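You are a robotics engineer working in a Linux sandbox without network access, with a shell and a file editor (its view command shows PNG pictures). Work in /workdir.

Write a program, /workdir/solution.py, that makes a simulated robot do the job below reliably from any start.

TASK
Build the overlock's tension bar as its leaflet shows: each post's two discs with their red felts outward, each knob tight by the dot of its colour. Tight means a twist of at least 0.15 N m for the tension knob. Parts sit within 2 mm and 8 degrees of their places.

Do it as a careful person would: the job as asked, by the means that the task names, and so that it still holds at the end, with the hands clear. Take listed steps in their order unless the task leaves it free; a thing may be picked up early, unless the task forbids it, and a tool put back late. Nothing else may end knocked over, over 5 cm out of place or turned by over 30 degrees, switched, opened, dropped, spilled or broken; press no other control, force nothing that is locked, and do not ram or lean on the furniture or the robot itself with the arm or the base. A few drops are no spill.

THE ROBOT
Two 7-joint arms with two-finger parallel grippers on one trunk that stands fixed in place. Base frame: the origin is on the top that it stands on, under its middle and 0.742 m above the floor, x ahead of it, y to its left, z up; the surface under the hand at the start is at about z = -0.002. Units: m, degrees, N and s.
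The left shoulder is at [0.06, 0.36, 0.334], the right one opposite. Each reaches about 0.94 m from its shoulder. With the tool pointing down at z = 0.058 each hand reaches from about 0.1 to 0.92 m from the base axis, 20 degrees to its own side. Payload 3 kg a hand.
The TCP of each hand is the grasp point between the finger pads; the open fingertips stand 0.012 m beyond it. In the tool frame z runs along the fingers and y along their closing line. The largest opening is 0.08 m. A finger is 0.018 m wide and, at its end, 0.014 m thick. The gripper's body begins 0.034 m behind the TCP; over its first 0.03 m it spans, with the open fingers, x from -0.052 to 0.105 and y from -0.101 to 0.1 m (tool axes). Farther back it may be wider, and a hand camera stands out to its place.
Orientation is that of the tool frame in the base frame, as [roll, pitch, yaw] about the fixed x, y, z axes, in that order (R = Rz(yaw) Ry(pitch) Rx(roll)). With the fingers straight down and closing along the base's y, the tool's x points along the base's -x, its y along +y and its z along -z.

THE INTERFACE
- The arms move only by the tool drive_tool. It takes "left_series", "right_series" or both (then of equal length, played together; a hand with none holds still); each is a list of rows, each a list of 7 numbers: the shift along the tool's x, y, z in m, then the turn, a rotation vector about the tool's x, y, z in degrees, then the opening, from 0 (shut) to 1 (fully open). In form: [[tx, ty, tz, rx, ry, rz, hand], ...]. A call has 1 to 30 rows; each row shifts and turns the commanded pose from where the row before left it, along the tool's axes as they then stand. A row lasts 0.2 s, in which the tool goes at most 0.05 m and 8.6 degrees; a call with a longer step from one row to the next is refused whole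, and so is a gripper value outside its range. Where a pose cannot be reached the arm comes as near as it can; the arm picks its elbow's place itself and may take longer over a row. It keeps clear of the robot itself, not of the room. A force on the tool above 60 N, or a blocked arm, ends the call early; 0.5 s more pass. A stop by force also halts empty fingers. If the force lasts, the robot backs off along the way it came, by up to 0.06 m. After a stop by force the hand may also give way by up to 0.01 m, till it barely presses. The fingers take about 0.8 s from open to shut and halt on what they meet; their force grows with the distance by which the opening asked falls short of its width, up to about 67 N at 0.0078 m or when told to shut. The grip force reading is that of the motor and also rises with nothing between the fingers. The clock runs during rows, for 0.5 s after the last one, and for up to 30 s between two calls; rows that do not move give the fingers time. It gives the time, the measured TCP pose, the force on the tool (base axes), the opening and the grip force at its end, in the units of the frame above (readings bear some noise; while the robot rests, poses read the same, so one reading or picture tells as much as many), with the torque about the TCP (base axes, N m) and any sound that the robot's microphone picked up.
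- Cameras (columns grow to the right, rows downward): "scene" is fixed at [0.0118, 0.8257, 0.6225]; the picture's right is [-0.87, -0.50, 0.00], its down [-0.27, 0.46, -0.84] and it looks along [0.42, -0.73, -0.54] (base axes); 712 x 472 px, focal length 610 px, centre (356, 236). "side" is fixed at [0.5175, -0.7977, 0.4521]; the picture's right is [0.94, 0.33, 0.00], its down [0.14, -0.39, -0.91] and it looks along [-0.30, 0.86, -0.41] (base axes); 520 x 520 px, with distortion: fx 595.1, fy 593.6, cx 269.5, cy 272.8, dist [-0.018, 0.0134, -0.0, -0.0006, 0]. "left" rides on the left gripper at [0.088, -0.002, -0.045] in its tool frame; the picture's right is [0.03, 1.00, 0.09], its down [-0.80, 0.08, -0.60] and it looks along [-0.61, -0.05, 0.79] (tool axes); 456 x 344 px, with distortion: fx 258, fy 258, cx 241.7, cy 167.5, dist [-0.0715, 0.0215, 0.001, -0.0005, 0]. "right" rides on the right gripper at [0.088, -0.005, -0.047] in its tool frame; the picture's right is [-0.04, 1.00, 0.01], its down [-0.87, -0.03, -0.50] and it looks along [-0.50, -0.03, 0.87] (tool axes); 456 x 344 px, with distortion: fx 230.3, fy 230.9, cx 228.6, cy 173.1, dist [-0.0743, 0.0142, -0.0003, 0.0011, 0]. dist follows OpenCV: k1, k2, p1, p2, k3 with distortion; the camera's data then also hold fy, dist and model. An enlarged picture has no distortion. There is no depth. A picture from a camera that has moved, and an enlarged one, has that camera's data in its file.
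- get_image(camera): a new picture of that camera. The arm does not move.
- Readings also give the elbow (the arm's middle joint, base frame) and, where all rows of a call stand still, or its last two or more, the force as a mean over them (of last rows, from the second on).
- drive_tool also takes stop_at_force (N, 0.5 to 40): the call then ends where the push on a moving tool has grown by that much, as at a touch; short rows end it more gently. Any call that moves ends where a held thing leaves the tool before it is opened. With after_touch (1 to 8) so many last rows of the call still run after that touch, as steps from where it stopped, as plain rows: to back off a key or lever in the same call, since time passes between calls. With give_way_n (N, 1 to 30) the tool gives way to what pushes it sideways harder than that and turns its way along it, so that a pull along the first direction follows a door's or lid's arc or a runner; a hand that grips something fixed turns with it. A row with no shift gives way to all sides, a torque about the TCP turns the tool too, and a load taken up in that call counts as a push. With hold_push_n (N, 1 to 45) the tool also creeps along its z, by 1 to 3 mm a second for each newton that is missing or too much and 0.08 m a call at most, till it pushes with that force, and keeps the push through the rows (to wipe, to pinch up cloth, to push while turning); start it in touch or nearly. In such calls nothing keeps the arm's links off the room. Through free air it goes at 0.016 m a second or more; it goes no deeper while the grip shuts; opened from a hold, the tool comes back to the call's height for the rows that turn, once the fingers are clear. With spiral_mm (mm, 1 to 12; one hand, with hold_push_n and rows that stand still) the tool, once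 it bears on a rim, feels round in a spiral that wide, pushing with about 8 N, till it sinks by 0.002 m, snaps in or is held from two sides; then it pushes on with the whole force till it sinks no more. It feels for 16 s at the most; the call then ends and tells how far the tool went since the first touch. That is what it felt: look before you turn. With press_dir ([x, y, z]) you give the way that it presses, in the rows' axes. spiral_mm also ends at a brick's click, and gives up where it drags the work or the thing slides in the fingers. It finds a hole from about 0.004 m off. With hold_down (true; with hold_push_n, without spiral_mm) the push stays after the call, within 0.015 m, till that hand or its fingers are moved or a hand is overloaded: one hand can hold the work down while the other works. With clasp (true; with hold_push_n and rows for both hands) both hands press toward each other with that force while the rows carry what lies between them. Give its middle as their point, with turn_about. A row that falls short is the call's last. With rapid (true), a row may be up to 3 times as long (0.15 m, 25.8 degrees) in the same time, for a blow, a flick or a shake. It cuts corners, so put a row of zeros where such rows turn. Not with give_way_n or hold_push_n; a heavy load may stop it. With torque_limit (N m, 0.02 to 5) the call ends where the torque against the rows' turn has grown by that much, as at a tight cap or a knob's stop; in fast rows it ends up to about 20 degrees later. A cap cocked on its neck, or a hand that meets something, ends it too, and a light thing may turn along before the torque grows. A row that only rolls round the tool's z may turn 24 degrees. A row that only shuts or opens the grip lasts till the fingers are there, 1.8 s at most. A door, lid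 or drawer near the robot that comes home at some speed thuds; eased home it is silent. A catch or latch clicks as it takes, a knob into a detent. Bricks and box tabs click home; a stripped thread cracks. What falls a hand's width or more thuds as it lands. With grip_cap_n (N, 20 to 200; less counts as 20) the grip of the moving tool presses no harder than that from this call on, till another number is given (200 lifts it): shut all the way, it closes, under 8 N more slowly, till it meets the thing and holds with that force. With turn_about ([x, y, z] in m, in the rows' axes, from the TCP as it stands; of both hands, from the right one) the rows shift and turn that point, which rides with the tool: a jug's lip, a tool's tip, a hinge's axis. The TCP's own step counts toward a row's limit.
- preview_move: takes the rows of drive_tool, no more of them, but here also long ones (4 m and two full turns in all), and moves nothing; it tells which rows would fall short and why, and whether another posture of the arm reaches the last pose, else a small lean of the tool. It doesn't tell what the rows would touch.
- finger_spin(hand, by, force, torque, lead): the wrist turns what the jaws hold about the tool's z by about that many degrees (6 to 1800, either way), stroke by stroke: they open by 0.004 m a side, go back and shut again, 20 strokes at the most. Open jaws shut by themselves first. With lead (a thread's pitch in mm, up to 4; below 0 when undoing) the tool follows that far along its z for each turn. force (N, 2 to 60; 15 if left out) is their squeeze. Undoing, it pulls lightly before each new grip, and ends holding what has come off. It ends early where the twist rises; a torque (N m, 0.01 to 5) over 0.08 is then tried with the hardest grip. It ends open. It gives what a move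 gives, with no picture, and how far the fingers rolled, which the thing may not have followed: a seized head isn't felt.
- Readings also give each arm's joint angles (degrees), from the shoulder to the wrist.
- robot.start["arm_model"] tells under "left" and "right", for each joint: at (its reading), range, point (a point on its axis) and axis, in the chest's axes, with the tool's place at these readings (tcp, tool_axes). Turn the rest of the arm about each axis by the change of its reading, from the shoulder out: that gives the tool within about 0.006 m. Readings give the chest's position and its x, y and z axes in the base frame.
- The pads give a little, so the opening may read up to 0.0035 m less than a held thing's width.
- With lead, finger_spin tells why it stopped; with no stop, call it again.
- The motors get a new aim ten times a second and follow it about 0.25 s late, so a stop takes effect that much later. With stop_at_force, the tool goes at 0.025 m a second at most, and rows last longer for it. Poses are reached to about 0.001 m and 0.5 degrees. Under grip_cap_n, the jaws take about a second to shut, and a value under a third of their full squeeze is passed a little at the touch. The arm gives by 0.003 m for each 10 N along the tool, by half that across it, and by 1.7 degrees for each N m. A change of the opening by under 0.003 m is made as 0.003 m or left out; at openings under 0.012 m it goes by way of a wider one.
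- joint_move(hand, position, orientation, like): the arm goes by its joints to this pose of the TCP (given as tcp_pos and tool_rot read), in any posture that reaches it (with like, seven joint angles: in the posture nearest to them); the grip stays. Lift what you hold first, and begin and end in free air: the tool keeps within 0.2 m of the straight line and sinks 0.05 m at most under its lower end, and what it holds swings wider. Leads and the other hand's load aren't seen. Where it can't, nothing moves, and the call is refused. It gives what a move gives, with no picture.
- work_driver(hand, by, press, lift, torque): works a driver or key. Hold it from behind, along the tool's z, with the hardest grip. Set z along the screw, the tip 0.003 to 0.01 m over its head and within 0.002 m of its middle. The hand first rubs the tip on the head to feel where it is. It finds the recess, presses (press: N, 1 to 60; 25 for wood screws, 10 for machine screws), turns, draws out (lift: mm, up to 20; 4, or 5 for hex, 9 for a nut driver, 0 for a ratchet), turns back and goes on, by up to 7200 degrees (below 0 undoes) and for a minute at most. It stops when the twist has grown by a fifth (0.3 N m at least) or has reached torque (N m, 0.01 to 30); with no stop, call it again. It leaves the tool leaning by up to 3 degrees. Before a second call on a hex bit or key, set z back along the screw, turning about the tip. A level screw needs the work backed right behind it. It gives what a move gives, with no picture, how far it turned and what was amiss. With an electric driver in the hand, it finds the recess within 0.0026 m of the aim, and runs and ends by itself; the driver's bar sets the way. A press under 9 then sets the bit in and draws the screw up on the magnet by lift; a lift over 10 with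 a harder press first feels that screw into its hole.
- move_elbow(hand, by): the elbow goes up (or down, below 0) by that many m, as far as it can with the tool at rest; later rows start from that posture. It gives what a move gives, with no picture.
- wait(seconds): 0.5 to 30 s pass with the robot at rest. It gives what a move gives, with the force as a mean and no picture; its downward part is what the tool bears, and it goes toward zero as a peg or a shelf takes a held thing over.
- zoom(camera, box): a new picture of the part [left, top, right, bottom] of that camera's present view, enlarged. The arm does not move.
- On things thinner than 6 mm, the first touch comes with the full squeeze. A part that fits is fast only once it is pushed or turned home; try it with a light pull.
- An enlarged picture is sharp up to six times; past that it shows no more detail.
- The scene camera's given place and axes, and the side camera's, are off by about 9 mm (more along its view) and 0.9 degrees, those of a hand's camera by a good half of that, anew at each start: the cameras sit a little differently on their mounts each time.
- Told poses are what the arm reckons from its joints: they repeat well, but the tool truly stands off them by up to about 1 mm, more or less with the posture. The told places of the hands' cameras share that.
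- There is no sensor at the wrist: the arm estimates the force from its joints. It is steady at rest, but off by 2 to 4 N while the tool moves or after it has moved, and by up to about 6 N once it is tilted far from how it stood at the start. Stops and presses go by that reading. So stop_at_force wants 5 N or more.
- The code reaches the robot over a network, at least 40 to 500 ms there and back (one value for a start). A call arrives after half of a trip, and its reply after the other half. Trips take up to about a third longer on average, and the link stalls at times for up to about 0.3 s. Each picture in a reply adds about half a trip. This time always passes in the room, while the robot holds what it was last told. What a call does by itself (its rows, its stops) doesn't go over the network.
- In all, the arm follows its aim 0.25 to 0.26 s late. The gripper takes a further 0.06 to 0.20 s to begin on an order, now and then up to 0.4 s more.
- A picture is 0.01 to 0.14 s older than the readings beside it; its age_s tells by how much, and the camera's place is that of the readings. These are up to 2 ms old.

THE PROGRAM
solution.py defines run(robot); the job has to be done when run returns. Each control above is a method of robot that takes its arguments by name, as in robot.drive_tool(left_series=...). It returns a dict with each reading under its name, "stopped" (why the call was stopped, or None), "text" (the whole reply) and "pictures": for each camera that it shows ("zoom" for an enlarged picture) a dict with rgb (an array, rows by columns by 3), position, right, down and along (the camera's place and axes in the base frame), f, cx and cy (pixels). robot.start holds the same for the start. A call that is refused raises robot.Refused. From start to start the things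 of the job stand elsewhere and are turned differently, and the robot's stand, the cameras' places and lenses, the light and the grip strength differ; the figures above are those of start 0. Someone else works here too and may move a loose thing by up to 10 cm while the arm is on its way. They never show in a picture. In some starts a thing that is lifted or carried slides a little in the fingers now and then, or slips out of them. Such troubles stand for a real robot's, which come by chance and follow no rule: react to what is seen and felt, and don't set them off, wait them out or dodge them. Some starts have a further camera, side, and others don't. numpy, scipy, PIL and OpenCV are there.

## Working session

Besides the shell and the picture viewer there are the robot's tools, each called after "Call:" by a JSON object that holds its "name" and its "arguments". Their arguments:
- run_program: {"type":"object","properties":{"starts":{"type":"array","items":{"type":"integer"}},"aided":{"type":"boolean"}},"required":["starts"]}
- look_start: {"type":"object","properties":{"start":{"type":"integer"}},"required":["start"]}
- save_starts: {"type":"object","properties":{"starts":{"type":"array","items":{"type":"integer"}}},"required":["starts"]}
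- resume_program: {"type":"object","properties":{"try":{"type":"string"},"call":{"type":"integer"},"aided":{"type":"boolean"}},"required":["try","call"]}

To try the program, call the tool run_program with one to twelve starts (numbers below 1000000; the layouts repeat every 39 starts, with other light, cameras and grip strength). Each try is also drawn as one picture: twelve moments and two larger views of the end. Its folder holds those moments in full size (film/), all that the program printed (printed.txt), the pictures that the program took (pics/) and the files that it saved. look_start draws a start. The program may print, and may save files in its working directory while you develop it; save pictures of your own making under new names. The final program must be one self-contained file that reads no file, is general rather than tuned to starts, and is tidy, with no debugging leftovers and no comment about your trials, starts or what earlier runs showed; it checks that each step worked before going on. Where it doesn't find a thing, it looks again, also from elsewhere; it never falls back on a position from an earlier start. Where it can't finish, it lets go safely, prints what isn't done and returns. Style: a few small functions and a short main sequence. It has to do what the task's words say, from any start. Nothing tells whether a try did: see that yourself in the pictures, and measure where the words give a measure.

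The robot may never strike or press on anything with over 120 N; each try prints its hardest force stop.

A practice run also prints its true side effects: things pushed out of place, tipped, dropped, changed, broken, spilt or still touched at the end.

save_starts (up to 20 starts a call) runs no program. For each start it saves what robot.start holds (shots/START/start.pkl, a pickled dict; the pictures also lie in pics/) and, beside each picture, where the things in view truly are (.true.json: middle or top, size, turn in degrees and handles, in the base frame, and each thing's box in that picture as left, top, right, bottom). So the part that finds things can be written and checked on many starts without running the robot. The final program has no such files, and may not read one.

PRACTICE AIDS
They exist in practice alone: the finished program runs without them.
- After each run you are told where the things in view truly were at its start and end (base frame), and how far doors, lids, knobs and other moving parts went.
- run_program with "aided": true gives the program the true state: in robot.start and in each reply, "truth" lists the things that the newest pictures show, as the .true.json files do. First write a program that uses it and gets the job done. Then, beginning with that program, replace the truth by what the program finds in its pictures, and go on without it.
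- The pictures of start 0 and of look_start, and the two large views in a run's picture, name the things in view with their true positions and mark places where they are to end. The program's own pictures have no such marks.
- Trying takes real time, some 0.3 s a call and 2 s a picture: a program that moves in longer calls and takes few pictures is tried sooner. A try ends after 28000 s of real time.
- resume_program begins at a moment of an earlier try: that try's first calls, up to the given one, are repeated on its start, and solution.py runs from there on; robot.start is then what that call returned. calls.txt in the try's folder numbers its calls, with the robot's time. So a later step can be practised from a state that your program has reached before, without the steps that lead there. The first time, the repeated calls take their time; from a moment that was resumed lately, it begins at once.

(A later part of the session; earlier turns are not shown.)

```bash
cd /workdir && cat src/70_work.py src/80_main.py
```

```text
# ---------------------------------------------------------------- the steps of the job

HEADINGS = range(0, 360, 15)
PITCHES = range(-36, 25, 6)
SLACK = 8 * MM
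KNOB_GRIP, KNOB_GAP = pose(hanging(0).T, [0, 0, 2 * MM]), 2 * KNOB.radius + 12 * MM
POST_TOP = POSTS[0, 2]
DROP = 2.5 * MM
SEATING_TWIST, FINAL_TWIST = 0.15, 0.25


def slide_board(bench, base):
    """Where a part lies too close to an arm's base to be taken, slides its board out a little with the shut fingertips."""
    places = np.array([part.place for part in bench.parts]).reshape(-1, 3) * [1, 1, 0]
    if length(places - base).min(initial=1) > 0.16:
        return
    nearest = places[length(places - base).argmin()]
    way = unit(nearest - base) * min(0.17 - length(nearest - base), 0.035)
    offsets = np.mgrid[-30:31:10, -30:31:10, 0:1].reshape(3, -1).T * MM
    around = places[length(places - nearest) < 0.19].mean(0) + offsets
    spot = around[(np.minimum(length(around[:, None] - places).min(1), 0.04) - 0.3 * length(offsets)).argmax()]
    tools = [pose(hanging(heading), spot + UP * (bench.table + BOARD + 9 * MM)) for heading in HEADINGS]
    tool = approach(bench, [(arm, tool, 0) for arm in bench.arms for tool in tools], 0, 0.04)
    arm = bench.arm
    arm.opening = 0
    arm.go(*route(bench, arm, shifted(tool, UP * 0.04)))
    arm.creep(tool, (0.008, 0))
    print("SLIDE", spot, way, (arm.place[2] - bench.table) * 1000, arm.joints)  # DEV
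    if abs(arm.place[2] - 12 * MM - bench.table - BOARD) < 3.5 * MM:
        arm.move(shifted(arm.aim, UP * -3 * MM), shifted(arm.aim, way - UP * 3 * MM), step=1.5 * MM)
    print("SLID", (arm.place[2] - bench.table) * 1000, bench.robot.last[arm.side + "_wrist_force"])  # DEV
    arm.go(shifted(arm.aim, UP * 0.04), step=0.01)
    for y in STRIPS:
        scan(bench, 0.3, y * np.sign(base[1]))


def depth_for(shape):
    """How far beyond the TCP a part's middle is held, so that the fingertips stay above the pins of the boards."""
    return 3.5 * MM if shape in (FELT_UP, DOME_UP) else 19.5 * MM - shape.half


def grasps(bench, part, shape, index):
    """The ways to take a part that is meant for a post: across its axis or, where it lies on its side, by its ends."""
    tilt = angle_between(part.axis, UP)
    rotations = [swing(UP, part.axis) @ hanging(heading, pitch) for heading in HEADINGS for pitch in (0, -10, -20, -25, -30) if tilt < 45]
    rotations += [hanging(bearing_of(part.axis) + back, pitch) for back in range(0, 360, 90 if tilt > 75 else 180) for pitch in PITCHES if tilt]
    post = pose(hanging(0), bench.on_post(index, POST_TOP))
    fitters = {arm: arm if part.shape is shape else bench.other(arm) for arm in bench.arms}
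    costs = {arm: 1.5 * strain(fitter, post) + 15 * (fitter is bench.shunned) + 0.3 * (arm is not bench.arm) for arm, fitter in fitters.items()}
    options = []
    for arm, rotation in itertools.product(bench.arms, rotations):
        askew = angle_between(rotation[:, 2], -part.axis)
        askew = min(askew, 180 - askew + 30 * (part.shape is not SPRING))
        depth = 7 * MM if tilt > 60 else depth_for(part.shape) + askew * 0.09 * MM
        tool = pose(rotation, part.place - rotation[:, 2] * depth)
        leaning = angle_between(rotation[:, 2], -UP) * (0.3 if arm.reach(tool) < NEAREST_REACH else 0.05)
        options.append((arm, tool, costs[arm] + leaning + np.interp(askew, [0, 10, 20, 40, 90], [0, 1, 4.5, 6.5, 18])))
    return options


def pinpoint(bench, part, views):
    """Takes another view of a loose part and refines its pose; if it doesn't lie as it did, notes what is there instead."""
    views.append(bench.arm.look(part.place, 0.026))
    placed, score = catch(part.shape, part.pose, views[-1], [2, 2, 4, 8, 8, 8], 8 * MM, (0, -2, 2, -4, 4, -7, 7))
    kind = kind_of(views[-1], part.shape, placed)
    print("   seen", kind, fmt(placed), "%.2f" % score)  # DEV
    other = identify(views[-1], part.place) if score < 0.75 or not kind else None
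    if other and (other.score > score + 0.1 or not kind):
        print("   other", other.kind, name(other), fmt(other.pose), "%.2f" % other.score, check(bench, other))  # DEV
        bench.parts[bench.parts.index(part)] = other
        raise Trouble("it lies differently")
    if score < part.shape.least or not kind:
        bench.parts.remove(part)
        scan(bench, 0.3, part.place[1], 0.15)
        raise Trouble("it is no longer where it was")
    part.pose = fit(part.shape, placed, views, [2, 2, 2, 5, 5, 5], reaches=COARSE_TO_FINE[1:])[0]
    part.kind = part.kind if part.kind.endswith(kind) else kind


def grip(bench, arm, part):
    """Shuts an arm's fingers on a part; the face toward the wrist counts as its upper one from then on."""
    require(apply(inverse(arm.pose), part.place)[2] - part.shape.half < 11 * MM, "something keeps the fingers from it")
    arm.set_opening(0)
    print("   gap %.1f" % (arm.gap * 1000), arm.joints)  # DEV
    shape, held = part.shape, inverse(arm.pose) @ part.pose
    free, half_width = ([0, 1, 0], shape.half) if abs(held[1, 2]) > 0.7 else ([1, 0, 1], shape.radius)
    require(-5 * MM < arm.gap - 2 * half_width < 1.5 * MM, "the fingers did not close on it")
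    held = pose(swing(held[:3, 2], held[:3, 2] * free) @ held[:3, :3], held[:3, 3] * [1, 0, 1])
    if held[2, 2] > 0:
        shape, held = SPRING if shape is SPRING else shape.flipped, held @ pose(turn([180, 0, 0]))
    bench.arm, bench.held, bench.gripped = arm, Part(shape, part.kind, held, part.score), held


def pick(bench, kind, shape, index):
    """Takes a loose part between the fingers and lifts it."""
    part = find(bench, kind, shape)
    opening = 2 * shape.radius + SLACK
    tool = approach(bench, grasps(bench, part, shape, index), opening, 0.03)
    arm, views, place, axis = bench.arm, [], part.place, part.axis

    def grasp():
        require(kind.endswith(part.kind), f"this is a {part.kind}")
        require(angle_between(axis, part.axis) < 12, "it lies differently")
        return pose(swing(axis, part.axis), part.place) @ shifted(tool, -place)

    arm.opening = opening
    if not arm.tucked:
        arm.go(*route(bench, arm, tool)[:-1])
        pinpoint(bench, part, views)
    arm.go(shifted(grasp(), UP * 0.03), step=0.02)
    pinpoint(bench, part, views)
    print("   part", fmt(part.pose), check(bench, part))  # DEV
    arm.creep(grasp(), (0.014, 0))
    grip(bench, arm, part)
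    bench.parts.remove(part)
    arm.go(shifted(arm.aim, UP * 0.03), step=0.006)
    inspect_held(bench)


def inspect_held(bench):
    """Measures anew how the part sits in the fingers, in the tool's frame; returns by how many degrees it has tipped."""
    arm, held, before = bench.arm, bench.held, bench.held.pose
    require(arm.gap > held.shape.radius, "it slipped out of the fingers")
    view = arm.look(apply(arm.pose, held.place), 0.019)
    view.tool = pose()
    for tips in ([0], range(-72, 73, 12)):
        fits = [catch(held.shape, nudged(bench.gripped, [0, 0, 0, 0, tip, 0]), view, [0.8, 0.2, 1.5, 2, 6, 2], 7 * MM) for tip in tips]
        placed, score = max(fits, key=lambda found: found[1] - 0.045 * np.sqrt(angle_between(found[0][:3, 2], before[:3, 2])))
        if score > held.shape.least + 0.14:
            break
    print("   held", fmt(placed), "%.2f" % score, "on bar", fmt(inverse(bench.bar) @ arm.pose @ placed))  # DEV
    require(score > 0.45, "it is not to be seen in the fingers")
    held.pose = placed
    if length((placed - bench.gripped)[:3, 3]) > 2 * MM or angle_between(placed[:3, 2], bench.gripped[:3, 2]) > 5:
        bench.gripped = pose(placed[:3, :3], placed[:3, 3] * [1, 0, 1])
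    return angle_between(before[:3, 2], placed[:3, 2])


def set_down(bench):
    """Puts the held part on a bare, open place, so nearly upright that it settles on its end."""
    arm, held = bench.arm, bench.held
    use(bench, arm)
    arm.go(*route(bench, arm, lookout(arm, 0.3, 0)))
    places, unrest = bare_places(arm.overview(), bench.table)
    room = length((places[:, None] - bench.obstacles(arm))[..., :2]).min(1)
    costs = 20 * unrest + np.interp(room, [0, 0.04, 0.08], [50, 5, 0]) + [3 * strain(arm, pose(hanging(0), place)) for place in places]
    opening, options = 2 * held.shape.radius + SLACK, []
    for index, heading, pitch in itertools.product(np.argsort(costs)[:6], HEADINGS[::2], PITCHES):
        axis, offset = (hanging(heading, pitch) @ held.pose[:3, 2:]).T
        tool = pose(hanging(heading, pitch), places[index] + UP * (held.shape.half * axis[2] + held.shape.radius * length(axis[:2])) - offset)
        options.append((arm, tool, costs[index] - costs.min() + 0.25 * angle_between(axis, UP) + 50 * (arm.reach(tool) < NEAREST_REACH)))
    tool = approach(bench, options, opening, 0.03)
    arm.go(*route(bench, arm, shifted(tool, UP * 0.03)), step=0.02)
    arm.creep(tool, (0.014, 0))
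    bench.parts.append(Part(held.shape, held.kind, pose(place=apply(arm.pose, held.place)), held.score))
    bench.held = None
    arm.set_opening(opening)
    arm.go(shifted(arm.aim, UP * 0.03), step=0.01)


def turn_over(bench):
    """Passes the held part to the other hand, which takes it from its other face."""
    giver, taker, held = bench.arm, bench.other(bench.arm), bench.held
    opening = 2 * held.shape.radius + 12 * MM
    use(bench, giver)
    go_to_middle(bench, giver)
    taker.set_opening(opening)
    try:
        for arm, joints in zip((giver, taker), FACING_JOINTS):
            arm.swing_to(joints)
        inspect_held(bench)
        placed = giver.pose @ held.pose
        along, across = placed[:3, 2], unit(np.cross(placed[:3, 2], giver.pose[:3, 1]))
        across *= np.sign(across @ taker.pose[:3, 1])
        tool = pose(np.transpose([np.cross(across, along), across, along]), placed[:3, 3] - along * depth_for(held.shape))
        require(length(turn_of(inverse(taker.pose) @ tool)) < 45, "it sits too far askew to be passed on")
        taker.go(shifted(tool, along * -0.035), step=0.01)
        taker.go(shifted(tool, taker.aim[:3, 3] - taker.place), step=0.005, stop_at_force=10)
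        grip(bench, taker, Part(held.shape, held.kind, placed, held.score))
    finally:
        bench.other(bench.arm).set_opening(opening)
        for arm, joints in ((bench.other(bench.arm), REST_JOINTS), (bench.arm, USUAL_JOINTS)):
            arm.move(arm.aim @ pose(place=UP * -0.05), step=0.01)
            arm.swing_to(joints)
    inspect_held(bench)


def refit_bar(bench, index):
    """Measures the bar anew about one post; if it is not where it was, finds it again and gives up this attempt."""
    near = [i for i in range(4) if abs(i - index) < 2]
    views = [bench.arm.look(apply(bench.bar, (DOTS[i] + POSTS[i]) / 2), 0.032) for i in near]
    views.append(bench.arm.look(bench.on_post(index, POST_TOP), 0.014))
    spread = [4, 4, 0.5, 0.15, 0.15, 2]
    guesses = [bench.bar] + [catch(bench.bar_shape, bench.bar, view, [4, 4, 0.01, 0.01, 0.01, 2], 10 * MM, (0,))[0] for view in views]
    placed, score = best(fit(bench.bar_shape, guess, views, spread, reaches=COARSE_TO_FINE) for guess in guesses)
    print("   bar", (apply(placed, POSTS[index]) - apply(bench.bar, POSTS[index])) * 1000, fmt(placed), "yaw %.1f" % bearing_of(placed[:, 0]), "%.2f" % score)  # DEV
    if score < 0.5 or abs(placed[2, 3] - bench.bar[2, 3]) > 3.5 * MM:
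        untuck(bench, bench.arm)
        bench.bar = bench.home = levelled(seek_bar(bench)[0])
        raise Trouble("the bar is no longer where it was")
    bench.bar = levelled(placed @ pose(place=POSTS[index])) @ pose(place=-POSTS[index])


def seat_of(bench, shape, index):
    """The height above the bar at which the next part's middle comes to rest on a post."""
    return shape.half + (POST_TOP - 0.7 * MM if shape is KNOB else bench.bar_shape.stacks[index])


def slide_on(bench, mouth, depth):
    """Lines the tool up over the pose in which the held part meets a post's end, and lowers it; returns whether the part went on.
    A knob goes only as far as the thread, and a folded arm is too stiff to press it there."""
    arm = bench.arm
    arm.creep(mouth, (2 * MM,))
    for _ in range(4):
        miss = (mouth[:3, 3] - arm.place) * [1, 1, 0]
        if length(miss) < 0.35 * MM:
            break
        arm.go(shifted(arm.aim, 0.7 * miss - UP * 0.2 * MM))
        print("   settle", ((arm.place - mouth[:3, 3]) * 1000).round(2))  # DEV
    lead_in = -0.5 * MM if bench.held.shape is KNOB and arm.joints[3] > 152 else 3 * MM
    arm.move(shifted(arm.aim, UP * (mouth[2, 3] - lead_in - arm.place[2])), step=1.5 * MM, stop_at_force=6)
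    require(inspect_held(bench) < 6, "it caught on the post's end")
    if bench.held.shape is KNOB:
        return True
    arm.move(shifted(arm.aim, UP * (mouth[2, 3] - depth - arm.place[2])), step=0.004, stop_at_force=7)
    print("   down", ((arm.place - mouth[:3, 3] + UP * depth) * 1000).round(2))  # DEV
    return arm.place[2] < mouth[2, 3] - 6 * MM


def thread(bench, index):
    """Lowers the held part over a post and lets go; where it lands on the post's end, it feels for it along the line of sight."""
    arm, held = bench.arm, bench.held
    opening, mouth, release = 2 * held.shape.radius + SLACK, POST_TOP + held.shape.half, seat_of(bench, held.shape, index) + DROP
    hover = mouth + (18 + 0.7 * angle_between(held.pose[:3, 2], -UP)) * MM
    across = bearing_of(bench.bar[:, 1])
    options = [(arm, holding(held.pose, bench.on_post(index, release), across + twist), 1 - np.cos(np.radians(2 * twist))) for twist in HEADINGS]
    heading = arm.polar(approach(bench, options, opening, hover - release))[3]

    def at(height, ahead=0):
        return holding(held.pose, bench.on_post(index, height) + turn(UP * heading)[:, 0] * ahead * MM, heading)

    arm.go(*route(bench, arm, at(hover)))
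    refit_bar(bench, index)
    inspect_held(bench)
    for ahead in (0, 0, -1.2, 1.2, -2.4, 2.4):
        arm.creep(at(mouth, ahead), (9 * MM, 5 * MM))
        inspect_held(bench)
        if slide_on(bench, at(mouth, ahead), mouth - release):
            break
        print("poke failed", ahead)  # DEV
        arm.go(raised(arm.aim, at(mouth + 4 * MM)[2, 3]), step=0.004)
    else:
        raise Trouble("it does not go over the post")
    arm.set_opening(opening)
    bench.held = None
    arm.go(raised(arm.aim, at(hover)[2, 3]), step=0.015)


def sight_on_post(bench, shape, index, height):
    """The part of this shape that is on a post at about this height, or None."""
    guess = pose(place=bench.on_post(index, height))
    view = bench.arm.look(guess[:3, 3], 0.022)
    placed, score = catch(shape, guess, view, [2, 2, 3, 3, 3, 1], 8 * MM)
    kind = kind_of(view, shape, placed)
    print("   on post", kind, fmt(inverse(bench.bar @ pose(place=FEET[index])) @ placed), "%.2f" % score)  # DEV
    return Part(shape, kind, placed, score) if score > shape.least and kind else None


def withdraw(bench):
    """After a mishap: opens the fingers unless they still hold the part, rises straight up, and draws in a stretched arm."""
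    arm = bench.arm
    if bench.held and arm.gap < bench.held.shape.radius:
        bench.held = None
    if not bench.held:
        arm.set_opening(max(arm.opening, min(arm.gap + SLACK, FULL_GAP)))
    arm.move(raised(arm.aim, np.interp(arm.polar(arm.aim)[0], [0.16, 0.22], [0.055, 0.1]) if arm.tucked else TRAVEL_HEIGHT), step=0.01)
    if arm.reach(arm.aim) > 0.72 and arm.place[2] > TRAVEL_HEIGHT - 0.02:
        arm.move(shifted(arm.aim, ([0.3, 0, 0] - arm.place) * [0.3, 0.3, 0]), step=0.02)


def persist(bench, what, step, *arguments):
    """Tries a step until it works, getting clear after each mishap; a hard knock uses up much of its patience."""
    bench.tried, bench.shunned, patience = [], None, 12
    while patience > 0:
        try:
            return step(bench, *arguments)
        except (Trouble, bench.robot.Refused) as trouble:
            print(f"{what}: {trouble}")
            patience -= 6 if "passed its limit" in str(trouble) else 1
            withdraw(bench)
    raise Trouble(f"{what} failed again and again")


def hover_over(bench, index):
    """Brings an empty hand over a post, by choice that of an arm which is well stretched, and measures the bar there."""
    tools = [holding(KNOB_GRIP, bench.on_post(index, seat_of(bench, KNOB, index)), heading) for heading in HEADINGS]
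    tool = approach(bench, [(arm, tool, 40 * max(0.52 - arm.reach(tool), 0)) for arm in bench.arms for tool in tools], KNOB_GAP, 0.035)
    bench.arm.opening = KNOB_GAP
    bench.arm.go(*route(bench, bench.arm, shifted(tool, UP * 0.035)))
    refit_bar(bench, index)


def confirm(bench, shape, index):
    """Whether the next part is to be seen in its place on a post; a knob that only perches on the post's end counts as loose."""
    seat = seat_of(bench, shape, index)
    part = sight_on_post(bench, shape, index, seat)
    bench.parts = [other for other in bench.parts if bench.is_loose(other.place)]
    if part and shape is KNOB and length((part.place - bench.on_post(index, 0))[:2]) > 2 * MM:
        bench.parts.append(part)
        return False
    if part:
        bench.bar_shape.stacks[index] = seat + shape.half
    return bool(part)


def mount(bench, kind, shape, index):
    """Puts a part on a post with the right face up, and makes sure that it sits there."""
    print("MOUNT", kind, index, name(Part(shape, kind, None, 0)))  # DEV
    foot = bench.on_post(index, 0)
    if not bench.held and bench.attempts(foot):
        hover_over(bench, index)
        if confirm(bench, shape, index):
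            return
    if bench.held and not bench.shunned and bench.attempts(foot, bench.arm) > 2:
        bench.shunned = bench.arm
        set_down(bench)
    if not bench.held:
        pick(bench, kind, shape, index)
    if angle_between(bench.held.pose[:3, 2], -UP) > 38:
        set_down(bench)
        bench.tried = []
        raise Trouble("it had to be stood upright first")
    if bench.held.shape is not shape:
        turn_over(bench)
    thread(bench, index)
    require(confirm(bench, shape, index), "it does not sit on its post")


def draw_back(bench, index):
    """The loose bar creeps while a knob is turned; this draws it back by that knob."""
    arm, way = bench.arm, (apply(bench.home, FEET[index]) - bench.on_post(index, 0)) * [1, 1, 0]
    if 6 * MM < length(way) < 35 * MM:
        print("the bar is drawn back", way * 1000)  # DEV
        arm.set_opening(2 * KNOB.radius - 2 * MM)
        arm.move(shifted(arm.aim, way), step=1.5 * MM, stop_at_force=12)


def follow_knob(bench, index):
    """Where a knob is on its post, or None; the loose bar may have gone along with it."""
    knob = sight_on_post(bench, KNOB, index, bench.bar_shape.stacks[index] - KNOB.half)
    if knob:
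        offset = knob.place - bench.on_post(index, 0)
        bench.bar = shifted(bench.bar, offset * [1, 1, 0])
        bench.bar_shape.stacks[index] = offset[2] + KNOB.half
    return knob


def cinch(arm, knob):
    """Turns a seated knob to the final twist and a little beyond; returns whether it took that twist.
    The hand presses down, with a share of what its grip can bear, so that the loose bar can't turn along."""
    arm.roll([-8] * 8)
    arm.creep(holding(KNOB_GRIP, knob.place, arm.polar(arm.pose)[3]), (0,))
    arm.set_opening(0)
    push = max(0.3 * arm.squeeze, 1)
    arm.roll([0] * 6, hold_push_n=push)
    tight = "torque" in str(arm.roll([2] * 22, hold_push_n=push, torque_limit=FINAL_TWIST))
    print("   cinch", arm.robot.last["stopped"], arm.squeeze)  # DEV
    if tight:
        arm.roll([0] * 6 + [2] * 10, hold_push_n=push)
    held = arm.robot.last[arm.side + "_wrist_torque"][2]  # DEV
    arm.set_opening(KNOB_GAP)
    print("   cinch twist %.2f" % (held - arm.robot.last[arm.side + "_wrist_torque"][2]))  # DEV
    return tight


def tighten(bench, kind, index):
    """Screws a knob down until it takes the twist; one that has come off is put on again first."""
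    print("TIGHTEN", index)  # DEV
    if bench.bar_shape.stacks[index] < POST_TOP:
        mount(bench, kind, KNOB, index)
    hover_over(bench, index)
    arm, knob = bench.arm, follow_knob(bench, index)
    if not knob:
        bench.bar_shape.stacks[index] = BOSS + 4 * FELT_UP.half + 2 * SPRING.half
        raise Trouble("it has come off")
    for turns in range(10):
        stopped = arm.creep(holding(KNOB_GRIP, knob.place, arm.polar(arm.pose)[3]), (0,) if turns else (0.022, 0))
        require(not stopped or arm.place[2] < knob.place[2] + 6 * MM, "something keeps the fingers from it")
        if turns:
            draw_back(bench, index)
        reply = bench.robot.finger_spin(hand=arm.side, by=720, lead=1.0, torque=SEATING_TWIST)
        arm.read(reply, resync=True)
        print("   spin", arm.side, arm.place * 1000, arm.joints, extra(reply))  # DEV
        arm.set_opening(KNOB_GAP)
        knob = follow_knob(bench, index)
        require(knob, "it got away from the fingers")
        if reply["stopped"] and knob.place[2] < bench.on_post(index, 42.5 * MM)[2] and cinch(arm, knob):
            arm.go(shifted(arm.aim, UP * 0.035), step=0.01)
            return
    raise Trouble("it does not get tight")


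# ---------------------------------------------------------------- the job

SPRINGS = {"yellow": "black", "red": "black", "green": "white", "blue": "white"}


def leaflet_steps():
    """The leaflet's steps in their order: what each is, its function and its arguments."""
    for layer, shape in (("disc", DOME_UP), ("disc", FELT_UP), ("{spring} spring", SPRING), ("{colour} knob", KNOB)):
        for index, colour in enumerate(COLOURS):
            kind = layer.format(spring=SPRINGS[colour], colour=colour)
            which = {DOME_UP: "lower ", FELT_UP: "upper "}.get(shape, "")
            yield f"the {which}{kind} on the {colour} post", mount, kind, shape, index
            if shape is KNOB:
                yield f"tightening the {kind}", tighten, kind, index


def leave(bench):
    if bench.held:
        set_down(bench)
    use(bench, bench.arm)
    park(bench, bench.arm)


def run(robot):
    bench, steps = Bench(robot), list(leaflet_steps())
    try:
        survey(bench)
        print("PARTS", len(bench.parts), *sorted("%s:%.2f" % (p.kind[:4], p.score) for p in bench.parts))  # DEV
        if STOP == "survey": return  # DEV
        for arm in bench.arms:
            with suppress(Trouble):
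                slide_board(bench, arm.base)
        while steps:
            persist(bench, *steps[0])
            del steps[0]
    except (Trouble, robot.Refused) as trouble:
        print(f"Giving up: {trouble}. Not done:", ", ".join(step[0] for step in steps))
    with suppress(Trouble, robot.Refused):
        if bench.leaflets:
            persist(bench, "getting clear", leave)
    print("DONE" if not steps else "FAILED")  # DEV
```

```bash
cd /workdir && cat tmp/exp_near.py; cat tools/tail.sh tools/show.py; cat src/dev_rec.py
```

```text
_grasps, _force = grasps, []
def grasps(bench, part, shape, index):
    o = _grasps(bench, part, shape, index)
    return [(a, t, c - 5) for a, t, c in o if 24 < angle_between(t[:3, 2], -UP) < 26 and t[2, 0] < 0] if _force else o
def stage(bench, kind, shape, d):
    _force[:] = [1]
    bench.parts.sort(key=lambda p: p.axis is not UP)
    for p in bench.parts:
        if p.axis is not UP: p.score -= 0.5
    try:
        if not bench.held: pick(bench, kind, shape, 0)
    finally: _force[:] = []
    arm, held = bench.arm, bench.held
    places = np.array([p.place for p in bench.parts] + list(apply(bench.bar, FEET)))
    spot = lambda b, r: arm.base + turn(UP * b)[:, 0] * r
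    b = max(np.arange(-60, 31, 10) * arm.sign, key=lambda b: min(length((places - spot(b, 0.2))[:, :2]).min(), 0.1) + np.random.rand() * 0.01)
    tool = holding(held.pose, spot(b, d) + UP * (bench.table + held.shape.half + 1 * MM), 180 + b)
    use(bench, arm, tool); arm.move(*route(bench, arm, shifted(tool, UP * 0.03)), step=0.02); print("X put", arm.creep(tool, (0.014, 0)), b, d, apply(arm.pose, held.place))
    bench.held = None; arm.set_opening(2 * held.shape.radius + SLACK); arm.move(shifted(arm.aim, UP * 0.03), step=0.01)
    scan(bench, 0.3, spot(b, d)[1], 0.15)
    near = [p for p in bench.parts if length((p.place - spot(b, d))[:2]) < 0.03]
    print("X staged", [(p.kind, round(length((p.place - arm.base)[:2]), 3), check(bench, p)) for p in near])
    bench.spot = spot(b, d)
_find = find
def find(bench, kind, shape):
    near = [p for p in bench.parts if getattr(bench, 'spot', None) is not None and not _force and kind.endswith(p.kind) and length((p.place - bench.spot)[:2]) < 0.04]
    return near[0] if near else _find(bench, kind, shape)
def run(robot):
    bench = Bench(robot); survey(bench)
    ds = np.random.permutation([0.125, 0.13, 0.14])
    for i, (kind, shape) in enumerate((("disc", DOME_UP), ("black spring", SPRING), ("green knob", KNOB))):
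        try:
            persist(bench, "X stage", stage, kind, shape, ds[i])
            persist(bench, "X mount", mount, kind, shape, i); print("X MOUNTED", kind)
        except Trouble as e: print("X FAIL", e)
    persist(bench, "X leave", leave)
#!/bin/bash
# tail.sh RUN from to : the log without routine lines
awk -v a=$2 -v b=$3 '{n=substr($1,2)+0} n>=a && n<=b && !/creep [1-9]|settle|bar \[.*yaw|   down|   seen|stop:/ && !(/spot/ && / (0|180) \[/ && !/bonk/) && !(/held/ && p) {print} {if (/held/) p=1; else if (/gap|MOUNT/) p=0}' $1/out.txt | sed 's/ on bar.*//; s/  */ /g' | cut -c1-${4:-120}
import sys; sys.path.insert(0,'/workdir/tools')
from dev import *
log=load(sys.argv[1]); ix=[]
for a in sys.argv[2:]:
    ix+=list(range(int(a.split('-')[0]),int(a.split('-')[-1])+1))
ims=[bgr(cv2.resize(pic(log[i])['rgb'],(400,300)),i) for i in ix if i<len(log) and log[i][0]=='zoom']
mont(ims,'/workdir/tmp/a.png',min(4,len(ims)))


import pickle as _pickle, time as _time, traceback as _tb
class Recorder:
    def __init__(s, robot):
        s._r = robot; s.start = robot.start; s.Refused = robot.Refused; s.log = [('start', {}, s._pack(robot.start), None)]; s.tag = None; s.kept = {}; s.truth = robot.start.get('truth'); s.t = 0
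    def _pack(s, r):
        r = dict(r); r['pictures'] = {k: dict(v, rgb=cv2.imencode('.jpg', v['rgb'], [cv2.IMWRITE_JPEG_QUALITY, 96, cv2.IMWRITE_JPEG_SAMPLING_FACTOR, cv2.IMWRITE_JPEG_SAMPLING_FACTOR_444])[1].tobytes()) for k, v in r.get('pictures', {}).items()}
        return r
    def __getattr__(s, name):
        f = getattr(s._r, name)
        def call(**kw):
            try: r = f(**kw)
            except s._r.Refused as e:
                s.log.append((name, kw, {'refused': str(e)}, s.tag)); raise
            s.log.append((name, kw, s._pack(r), s.tag)); s.truth = r.get('truth'); s.t = r.get('t', s.t); s.last = r
            return r
        return call
    def keep(s, key, value): s.kept[key] = value
    def save(s):
        _pickle.dump(s.kept, open('kept.pkl', 'wb'))
        _pickle.dump(s.log, open('log.pkl', 'wb'))
def fmt(P): return '%s ax %s' % ((P[:3, 3] * 1000).round(2), np.degrees(np.arcsin(P[:2, 2])).round(1))
def name(p): return {FELT_UP: 'felt', DOME_UP: 'dome', SPRING: 'spri', KNOB: 'knob'}.get(p.shape, 'bonk')
def extra(r): return " ".join(l for l in r["text"].split("\n") if not l.startswith(("left", "right", "chest", "truth", "t:")))[:300]
def check(bench, part):
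    T = [t for t in bench.robot.truth or [] if 'centre' in t]
    if not T: return ''
    t = min(T, key=lambda t: length(t['centre'] - part.place)); d = (part.place - t['centre']) * 1000
    return 'TRUE %s %s %s' % (t['name'], t['tilt'], d.round(1)) if length(d[:2]) < 15 else 'TRUE none'
_run = run
def run(robot):
    np.set_printoptions(precision=4, suppress=True, linewidth=200)
    rec = Recorder(robot); t0 = _time.time()
    import builtins, io
    global print
    out = []
    def print(*a, **k):
        out.append('[%d %.0fs] ' % (len(rec.log) - 1, rec.t) + ' '.join(map(str, a)))
    try: _run(rec)
    except Exception: out.append(_tb.format_exc()); out.append('CRASH ' + out[-1].strip().split('\n')[-1])
    finally:
        rec.save(); open('out.txt', 'w').write('\n'.join(out) + '\n'); builtins.print('real %.0f s' % (_time.time() - t0), out[-1][:100] if out else '')
```

```bash
cd /workdir && ls runs/050_start21 && grep -n "" runs/050_start21/out.txt | cut -c1-200 | grep -v "creep\|settle" | sed -n 40,140p
```

```text
calls.txt
film
film.png
kept.pkl
log.pkl
out.txt
pics
printed.txt
solution.py
44:[137 184s] X put stopped in row 7 (left hand): the force on the tool changed by as much as was asked; the commanded pose now lies on the row's line, as far along as the tool got -40 0.14 [0.1674 0.
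45:[145 200s]     spot spring spri [325.53 252.5   16.33] ax [-0.9  1. ] 0.77 TRUE looper spring 0 [-0.5  0.5  9.3]
46:[146 200s]     spot white spring spri [445.92 280.06  13.99] ax [-0.9  0.1] 0.74 TRUE looper spring 0 [-3.1  0.1  7. ]
47:[147 200s]     spot blue knob knob [378.15 390.68   5.82] ax [0.4 1. ] 0.91 TRUE none
48:[148 200s]     spot yellow knob knob [360.15 308.38   5.1 ] ax [0.6 0.5] 0.91 TRUE tension knob 0 [ 0.1  0.4 -3.9]
49:[149 200s]     spot black spring spri [290.25 396.05   4.77] ax [ 0.  -0.2] 0.82 TRUE needle spring 0 [ 0.3  1.1 -2.2]
50:[150 200s]     spot black spring spri [432.49 369.65   1.73] ax [-18.7 -12.5] 0.86 TRUE needle spring 0 [ 4.5  3.7 -5.3]
51:[153 200s] X staged []
52:[153 200s] MOUNT disc 0 dome
53:[154 200s]   option left cost 0.0 (best 0.0) reach 0.57 lean 0 room 26.3 [   0.5749  -60.817     0.0137 -105.    ]
54:[156 215s]    seen disc [ 339.94 -142.68    9.77] ax [0.4 0.1] 0.84
55:[158 218s]    seen disc [ 339.85 -142.67   10.03] ax [0.2 0.8] 0.87
56:[158 218s]    part [ 339.96 -142.37   10.3 ] ax [0.  0.4] TRUE tension disc 0 [-0.  -0.4  0.3]
59:[161 224s]    gap 25.3 [ 42.1  38.7  16.8 118.1 -23.4  26.5 -28.4]
60:[163 226s]    held [-0.98  0.07  2.97] ax [ 0.7 -0.3] 0.92 on bar [-182.06  110.74   26.85] ax [ 0.3 -0.6]
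61:[164 226s]   option left cost 2.2 (best 2.2) reach 0.47 lean 1 room 3.3 [   0.4698  -50.3229    0.0287 -136.416 ]
62:[168 230s]    bar [ 0.4202 -0.2699  0.2338] [295.71  65.15  13.38] ax [-0.  0.] yaw 133.4 0.89
63:[169 230s]    held [-0.82  0.11  2.9 ] ax [ 0.4 -0.5] 0.80 on bar [-92.21   0.17  57.57] ax [-0.   0.1]
66:[172 236s]    held [-0.87  0.09  2.92] ax [ 0.5 -0.5] 0.82 on bar [-93.04  -0.06  45.26] ax [-0.  -0.5]
68:[175 240s]    held [-1.26  0.06  3.17] ax [ 0.5 -0.5] 0.86 on bar [-93.22   0.39  36.91] ax [ 0.  -0.5]
69:[176 243s]    down [-0.41  0.43  0.45]
70:[179 246s]    on post disc [0.59 0.05 9.79] ax [ 0.  -0.2] 0.77
71:[179 246s] X MOUNTED disc
72:[180 246s]   option left cost 2.6 (best 2.6) reach 0.31 lean 25 room 9.4 [   0.2378    9.6729    0.0172 -135.    ]
73:[182 252s]    seen black spring [290.04 394.53   6.72] ax [0.  0.2] 0.95
74:[184 254s]    seen spring [290.11 394.52   7.15] ax [-0.  0.] 0.94
75:[184 254s]    part [290.91 395.35   7.57] ax [0.  0.1] TRUE needle spring 0 [0.9 0.3 0.6]
78:[187 261s]    gap 16.8 [ -22.6   12.3    9.5  166.1   25.5   26.  -173.3]
79:[189 264s]    held [-0.77  0.06 14.07] ax [-25.3  -0.3] 0.95 on bar [ 242.85 -222.73   23.6 ] ax [ 0.  -0.1]
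80:[198 280s]    tucked left [  25.4   13.5  -53.4  148.3 -154.3  -27.1  -30.7]
83:[201 288s] X put None 20 0.13 [0.1824 0.405  0.    ]
84:[209 305s]     spot blue knob knob [377.93 390.06   6.08] ax [ 0.8 -0.2] 0.93 TRUE none
85:[210 305s]     spot white spring spri [446.68 282.05  12.23] ax [-0.5  0.5] 0.78 TRUE looper spring 0 [-2.3  2.1  5.2]
86:[211 305s]     spot yellow knob knob [360.09 307.53   5.75] ax [ 0.1 -0.6] 0.94 TRUE tension knob 0 [ 0.1 -0.5 -3.3]
87:[212 305s]     spot black spring spri [432.63 365.27   1.6 ] ax [-20.7   4.8] 0.88 TRUE needle spring 0 [ 4.6 -0.7 -5.4]
88:[213 305s]     spot black spring spri [183.16 405.7    1.71] ax [1.4 0.1] 0.79 TRUE needle spring 0 [0.2 0.7 2.7]
89:[214 305s]     spot red knob knob [430.2  440.07   5.24] ax [0.4 0.2] 0.91 TRUE tension knob 0 [ 1.2  0.1 -3.8]
90:[217 305s] X staged [('black spring', np.float64(0.131), 'TRUE needle spring 0 [0.2 0.7 2.7]')]
91:[217 305s] MOUNT black spring 1 spri
92:[220 326s]    tucked left [  23.1   13.2  -50.7  147.8 -155.9  -27.3  -33.9]
93:[221 326s]   option left cost 13.6 (best 13.6) reach 0.21 lean 20 room 7.3 [   0.1359   20.0841    0.0142 -165.    ]
94:[223 329s]    seen black spring [182.65 405.22  -0.65] ax [0.4 0.1] 0.90
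95:[223 329s]    part [182.62 405.21  -0.67] ax [0.4 0.1] TRUE needle spring 0 [-0.4  0.2  0.3]
98:[226 336s]    gap 16.7 [   2.2   31.8  -30.1  157.5 -140.7  -18.2  -51.8]
99:[228 338s]    held [-0.12 -0.01 14.07] ax [-19.6   0.1] 0.89 on bar [ 324.42 -151.72   15.28] ax [-0.1 -0.1]
100:[236 351s]   option left cost 0.2 (best 0.2) reach 0.41 lean 20 room 17.9 [   0.4082  -50.3261    0.0451 -136.5374]
101:[241 354s]    bar [0.1304 0.0731 0.186 ] [295.82  65.16  13.57] ax [-0.   0.1] yaw 133.6 0.88
102:[242 354s]    held [-0.28 -0.01 14.19] ax [-19.8   0.1] 0.95 on bar [-31.38  -0.15  77.54] ax [-0.2  0.1]
105:[245 361s]    held [-0.24  0.01 14.13] ax [-19.6  -0.1] 0.94 on bar [-30.9   -0.43  51.06] ax [0. 0.]
108:[249 366s]    held [-0.29  0.04 14.16] ax [-19.3  -0.1] 0.94 on bar [-30.93  -0.09  43.06] ax [-0.  -0.3]
109:[250 369s]    down [-0.56  0.36  0.16]
110:[253 372s]    on post white spring [ 0.56  0.34 15.61] ax [-0.1 -0.4] 0.84
111:[253 372s] X MOUNTED black spring
112:[255 379s]   option right cost 3.0 (best 3.0) reach 0.39 lean 25 room 4.7 [ 0.4673  7.7069  0.0127 30.    ]
113:[257 384s]    seen green knob [ 527.15 -295.77    0.91] ax [-0.2  0.3] 0.96
114:[259 386s]    seen green knob [ 526.81 -296.1     1.1 ] ax [ 0.3 -0.1] 0.97
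115:[259 386s]    part [ 527.01 -295.89    1.02] ax [0.1 0.1] TRUE tension knob 0 [-1.  -0.9  0. ]
118:[262 393s]    gap 25.3 [  59.7   38.9  -43.2  137.8  119.9   29.8 -118.1]
119:[264 396s]    held [ 0.44 -0.03 13.55] ax [-24.5  -0.3] 0.93 on bar [-420.03   81.4    16.42] ax [-0.1  0.4]
120:[273 410s]    tucked right [  72.6   12.6  -49.7  147.9 -157.1  -26.7  -27.1]
121:[274 413s]    stop: out of reach [ 175.4 -293.    46. ] [  58.5   29.5  -36.2  156.5 -147.6  -27.4  -40.5]
122:[275 415s]    stop: out of reach [ 175.  -293.7   40.8] [  57.3   30.3  -35.2  156.4 -146.7  -26.6  -41.5]
124:[275 415s] X put out of reach 30 0.125 [ 0.1706 -0.2961  0.0282]
125:[283 431s]     spot disc felt [ 438.95 -237.14    9.9 ] ax [-0.2 -0.2] 0.94 TRUE tension disc 180 [-0.   0.9 -0.1]
126:[284 431s]     spot disc felt [ 344.52 -193.58   10.62] ax [-0.4  0.1] 0.96 TRUE tension disc 180 [0.5 0.4 0.6]
127:[285 431s]     spot green knob knob [ 182.07 -285.33   -1.15] ax [-0.4  0. ] 0.94 TRUE tension knob 0 [ 0.1  0.7 -2.2]
128:[286 431s]     spot disc felt [ 353.94 -297.2    10.31] ax [-0.3 -0.1] 0.97 TRUE tension disc 180 [-0.1  0.8  0.3]
129:[289 431s]     spot disc dome [ 433.87 -185.48    9.92] ax [ 0.8 -0.3] 0.82 TRUE tension disc 0 [ 0.9  0.5 -0.1]
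130:[290 431s]     spot disc dome [ 444.11 -288.98    8.88] ax [-0.8 -0.5] 0.86 TRUE tension disc 0 [ 1.1  1.  -1.1]
131:[291 431s] X staged [('green knob', np.float64(0.143), 'TRUE tension knob 0 [ 0.1  0.7 -2.2]')]
132:[291 431s] MOUNT green knob 2 knob
133:[293 443s]   option left cost 6.6 (best 6.6) reach 0.62 lean 20 room 11.4 [   0.6546  -78.9793    0.0104 -135.    ]
134:[296 452s]    seen green knob [ 182.78 -284.94    1.16] ax [-0.2 -0.3] 0.95
135:[298 454s]    seen green knob [ 183.22 -284.76    1.15] ax [-0.1 -0.2] 0.96
136:[298 454s]    part [ 182.54 -285.31    0.78] ax [ 0.1 -0.1] TRUE tension knob 0 [ 0.5  0.7 -0.2]
139:[301 461s]    gap 26.0 [ 57.4  47.3  20.5 107.3   9.5  19.1 -73.5]
140:[303 463s]    held [ 0.24  0.07 12.13] ax [-19.8  -0.4] 0.95 on bar [-175.81  323.97   17.11] ax [ 0.2 -0.1]
141:[304 463s]   option left cost 0.5 (best 0.5) reach 0.37 lean 20 room 25.2 [   0.3475  -51.163     0.0742 -151.522 ]
142:[309 468s]    bar [0.1153 0.1702 0.0216] [295.88  65.3   13.65] ax [-0.   0.1] yaw 133.5 0.90
143:[310 468s]    held [ 0.15  0.08 12.22] ax [-19.6  -0.4] 0.97 on bar [31.95  0.25 78.61] ax [-0. -0.]
146:[313 475s]    held [ 0.06  0.09 12.27] ax [-19.6  -0.4] 0.98 on bar [30.78 -0.46 51.9 ] ax [-0.1 -0. ]
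152:[319 484s]    stop: stopped in row 2 (left hand): the force on the tool changed by as much as was asked; the commanded pose now lies on the row's line, as far along as th [278.  91.  73.] [  13.3 
153:[320 484s]    held [ 0.07  0.13 13.64] ax [-19.3  -0.7] 0.98 on bar [32.1  -0.35 46.5 ] ax [ 0.  -0.4]
154:[323 487s]    on post green knob [ 0.87 -0.6  46.64] ax [0.2 0.3] 0.96
155:[323 487s] X MOUNTED green knob
```

```bash
cd /workdir && python3 tools/show.py runs/050_start21 138-153
```

```text
(no output)
```

View /workdir/tmp/a.png

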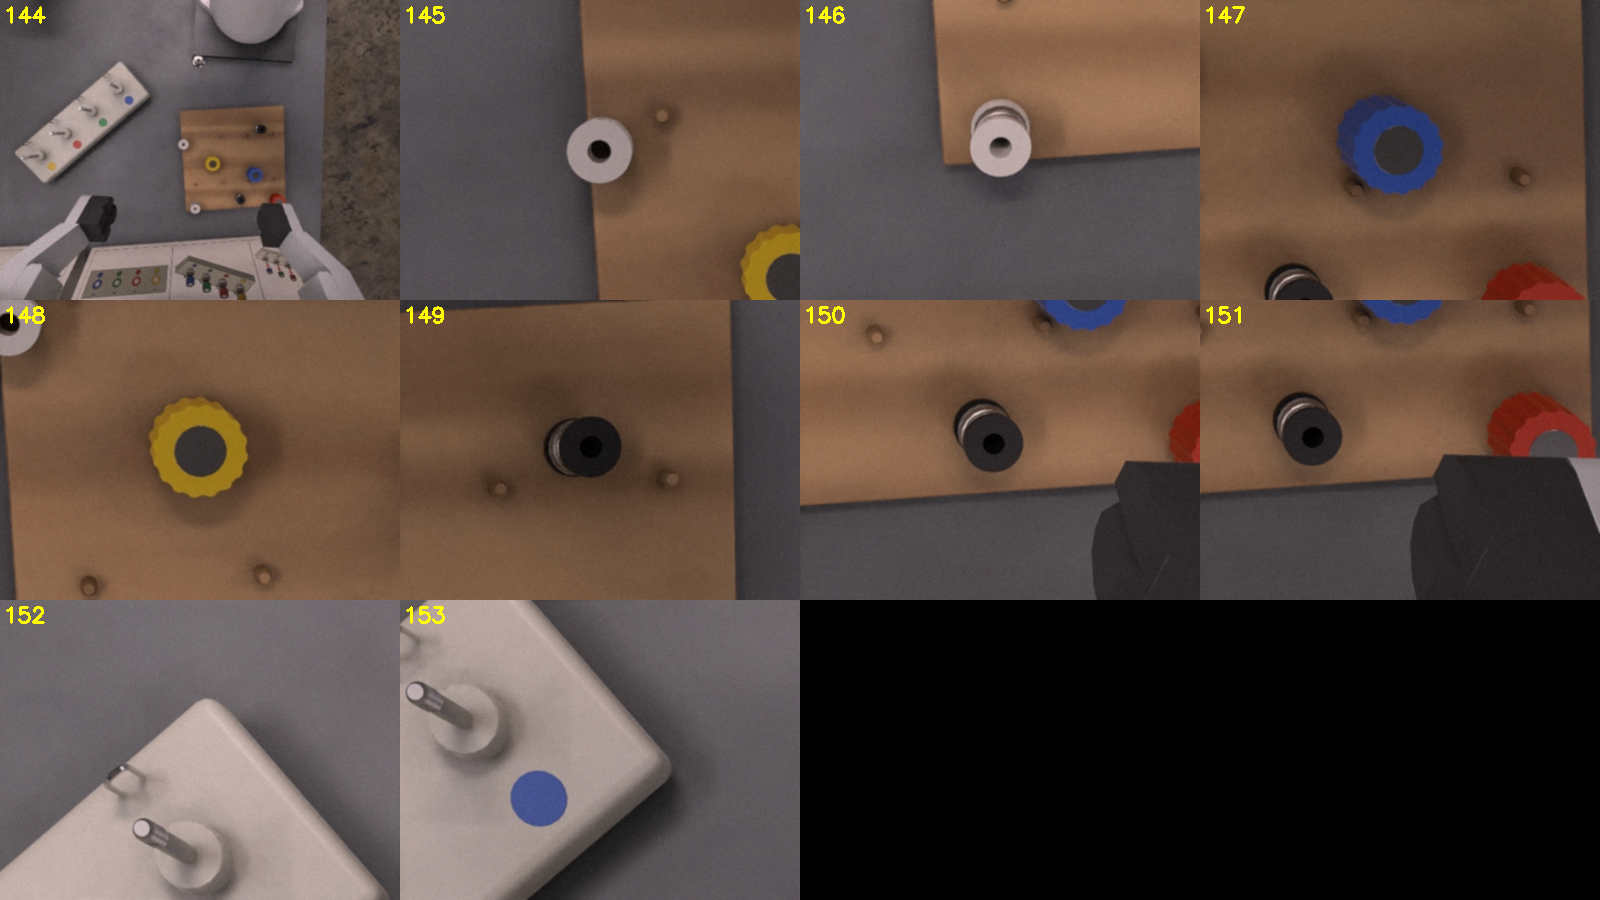

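```bash
cd /workdir && for s in 22 26 45; do echo == $s; grep -m3 "X put\|X staged" runs/050_start$s/out.txt | sed 's/stopped in row.*got//' | cut -c1-220; done; sed -n '/X staged/,/X MOUNTED\|X FAIL/p' runs/050_start45/out.txt | grep -v "creep [1-9]\|settle\|spot" | head -70 | cut -c1-170
```

```text
== 22
[136 134s] X put  -10 0.14 [ 0.1983 -0.385   0.0084]
[150 150s] X staged []
[259 299s] X put out of reach 30 0.125 [ 0.1701 -0.2975  0.0356]
== 26
[134 148s] X put out of reach 0 0.125 [0.1882 0.3599 0.0333]
[153 164s] X staged []
[205 247s] X put None 10 0.14 [0.1978 0.3839 0.0068]
== 45
[128 200s] X put  -30 0.14 [ 0.1817 -0.4305  0.0006]
[143 218s] X staged [('disc', np.float64(0.144), 'TRUE tension disc 0 [ 0.3 -0.5  1.6]')]
[249 435s] X put None -30 0.13 [0.1728 0.2946 0.0034]
[143 218s] X staged [('disc', np.float64(0.144), 'TRUE tension disc 0 [ 0.3 -0.5  1.6]')]
[143 218s] MOUNT disc 0 dome
[146 240s]    tucked right [  15.2   13.7  -53.7  148.1 -154.5  -27.3  -31. ]
[147 240s]   option right cost 7.9 (best 7.9) reach 0.18 lean 10 room 6.3 [  0.1443 -30.7859   0.0029 150.    ]
[149 243s]    seen disc [ 182.91 -432.41   -3.21] ax [ 0.1 -0.1] 0.88
[149 243s]    part [ 182.79 -432.34   -3.29] ax [ 0.1 -0.2] TRUE tension disc 0 [-0.2  0.7 -0.3]
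[151 248s]    stop: stopped in row 6 (right hand): the force on the tool changed by as much as was asked; the commanded pose now lies on the row's line, as far along as t
[151 248s]    creep 0 [ 0.85 -0.18  7.66]
[152 250s]    stop: stopped in row 2 (right hand): the held thing left the tool; the commanded pose is now the measured one [ 184.4 -432.5   12.2] [ -31.3   22.   -16.8  
[152 250s]    gap 0.0 [ -31.3   22.   -16.8  165.  -134.    -4.9  -63.5]
[152 250s] X mount: the fingers did not close on it
[154 254s] MOUNT disc 0 dome
[156 258s]    tucked right [  13.    13.   -51.1  147.9 -155.7  -27.1  -29.4]
[157 258s]   option right cost 10.2 (best 10.2) reach 0.18 lean 10 room 5.6 [  0.1433 -30.4996   0.001  150.    ]
[159 261s]    seen disc [ 180.06 -431.22   -2.94] ax [ 0.  -0.2] 0.90
[159 261s]    part [ 179.22 -430.78   -3.48] ax [ 0.2 -0.2] TRUE tension disc 0 [ 0.2  0.2 -0.5]
[160 264s]    stop: out of reach [ 181.7 -432.8   22.9] [ -22.3   20.5  -23.9  165.1 -137.6   -7.8  -58.4]
[160 264s] X mount: something keeps the fingers from it
[162 267s]    stop: out of reach [ 181.4 -432.8   42.5] [  -8.5   17.6  -35.7  165.5 -141.8  -12.4  -52.2]
[162 267s] MOUNT disc 0 dome
[164 271s]    tucked right [  15.6   13.6  -54.1  148.2 -154.3  -27.2  -31.1]
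[165 271s]   option right cost 14.2 (best 14.2) reach 0.18 lean 10 room 1.8 [  0.1394 -30.6926   0.0009 150.    ]
[167 274s]    seen disc [ 179.25 -430.63   -3.35] ax [ 0.3 -0.2] 0.88
[167 274s]    part [ 179.23 -430.61   -3.36] ax [ 0.3 -0.2] TRUE tension disc 0 [ 0.2  0.4 -0.4]
[168 276s]    stop: out of reach [ 181.5 -431.8   32.4] [ -15.6   18.7  -30.6  166.2 -136.7   -9.9  -58.9]
[168 276s] X mount: something keeps the fingers from it
[170 280s]    stop: out of reach [ 182.  -432.2   43.9] [  -6.9   17.3  -37.9  166.1 -140.2  -12.7  -54. ]
[170 280s] MOUNT disc 0 dome
[172 283s]    tucked right [  15.2   13.3  -53.6  148.2 -154.9  -27.1  -30.4]
[175 286s]    tucked right [  11.9   12.3  -49.4  148.1 -157.5  -26.6  -42.6]
[176 286s]   option right cost 24.6 (best 16.5) reach 0.21 lean 20 room 1.0 [  0.1403 -30.4365   0.0016 165.    ]
[178 290s]    seen disc [ 179.16 -430.78   -2.91] ax [ 0.6 -0.6] 0.82
[178 290s]    part [ 179.14 -430.78   -2.91] ax [ 0.6 -0.6] TRUE tension disc 0 [0.1 0.2 0.1]
[180 295s]    stop: stopped in row 7 (right hand): the force on the tool changed by as much as was asked; the commanded pose now lies on the row's line, as far along as t
[180 295s]    creep 0 [-0.19  0.45  7.53]
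[181 297s]    gap 0.0 [  -1.3   32.4  -31.8  156.2 -144.2  -18.6  -52.9]
[181 297s] X mount: the fingers did not close on it
[183 301s] MOUNT disc 0 dome
[185 305s]    tucked right [  13.6   12.9  -51.7  148.1 -155.8  -27.   -29.3]
[188 309s]    tucked right [  13.9   13.2  -52.4  148.2 -155.5  -26.9    0.2]
[189 309s]   option right cost 24.7 (best 18.7) reach 0.21 lean 20 room 1.0 [  0.1402 -31.0764   0.0021 120.    ]
[191 312s]    seen disc [ 178.47 -428.12   -2.53] ax [-0.3 -0.5] 0.83
[191 312s]    part [ 177.73 -426.98   -3.08] ax [ 0.1 -0.7] TRUE tension disc 0 [-0.3  1.  -0.1]
[193 318s]    stop: stopped in row 7 (right hand): the force on the tool changed by as much as was asked; the commanded pose now lies on the row's line, as far along as t
[193 318s]    creep 0 [ 0.36 -0.95  7.8 ]
[194 320s]    gap 0.0 [ -29.2   30.1  -25.2  160.7 -128.7  -18.8  -46.3]
[194 320s] X mount: the fingers did not close on it
[196 324s] MOUNT disc 0 dome
[198 329s]    tucked right [  12.8   12.7  -49.6  147.9 -156.6  -27.   -42.6]
[199 329s]   option right cost 26.6 (best 26.6) reach 0.21 lean 20 room 1.0 [  0.1372 -29.4444   0.0019 165.    ]
[201 332s]    seen disc [ 177.81 -424.2    -3.04] ax [ 0.5 -0.6] 0.81
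[201 332s]    part [ 177.63 -424.12   -3.13] ax [ 0.6 -0.7] TRUE tension disc 0 [-0.4  0.9 -0.1]
[203 337s]    stop: stopped in row 6 (right hand): the force on the tool changed by as much as was asked; the commanded pose now lies on the row's line, as far along as t
[203 337s]    creep 0 [ 0.72 -0.11  7.95]
[203 337s] X mount: something keeps the fingers from it
[205 341s] MOUNT disc 0 dome
[207 344s]    tucked right [  16.1   13.   -51.9  148.1 -155.9  -27.1  -41.9]
[208 344s]   option right cost 28.6 (best 28.6) reach 0.21 lean 20 room 1.0 [  0.1357 -28.4161   0.0019 165.    ]
[210 348s]    seen disc [ 177.6  -424.15   -2.74] ax [ 0.5 -0.4] 0.84
[210 348s]    part [ 177.58 -424.15   -2.75] ax [ 0.5 -0.4] TRUE tension disc 0 [-0.4  0.9  0.3]
[212 353s]    stop: stopped in row 6 (right hand): the force on the tool changed by as much as was asked; the commanded pose now lies on the row's line, as far along as t
[212 353s]    creep 0 [ 0.47 -0.09  7.47]
[213 355s]    gap 0.0 [  -0.4   32.2  -32.2  157.3 -141.7  -18.1  -55.2]
[213 355s] X mount: the fingers did not close on it
[215 360s] MOUNT disc 0 dome
[215 360s] X mount: no hand can get there
[217 363s] MOUNT disc 0 dome
[217 363s] X mount: no hand can get there
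[219 366s] MOUNT disc 0 dome
[219 366s] X mount: no hand can get there
```

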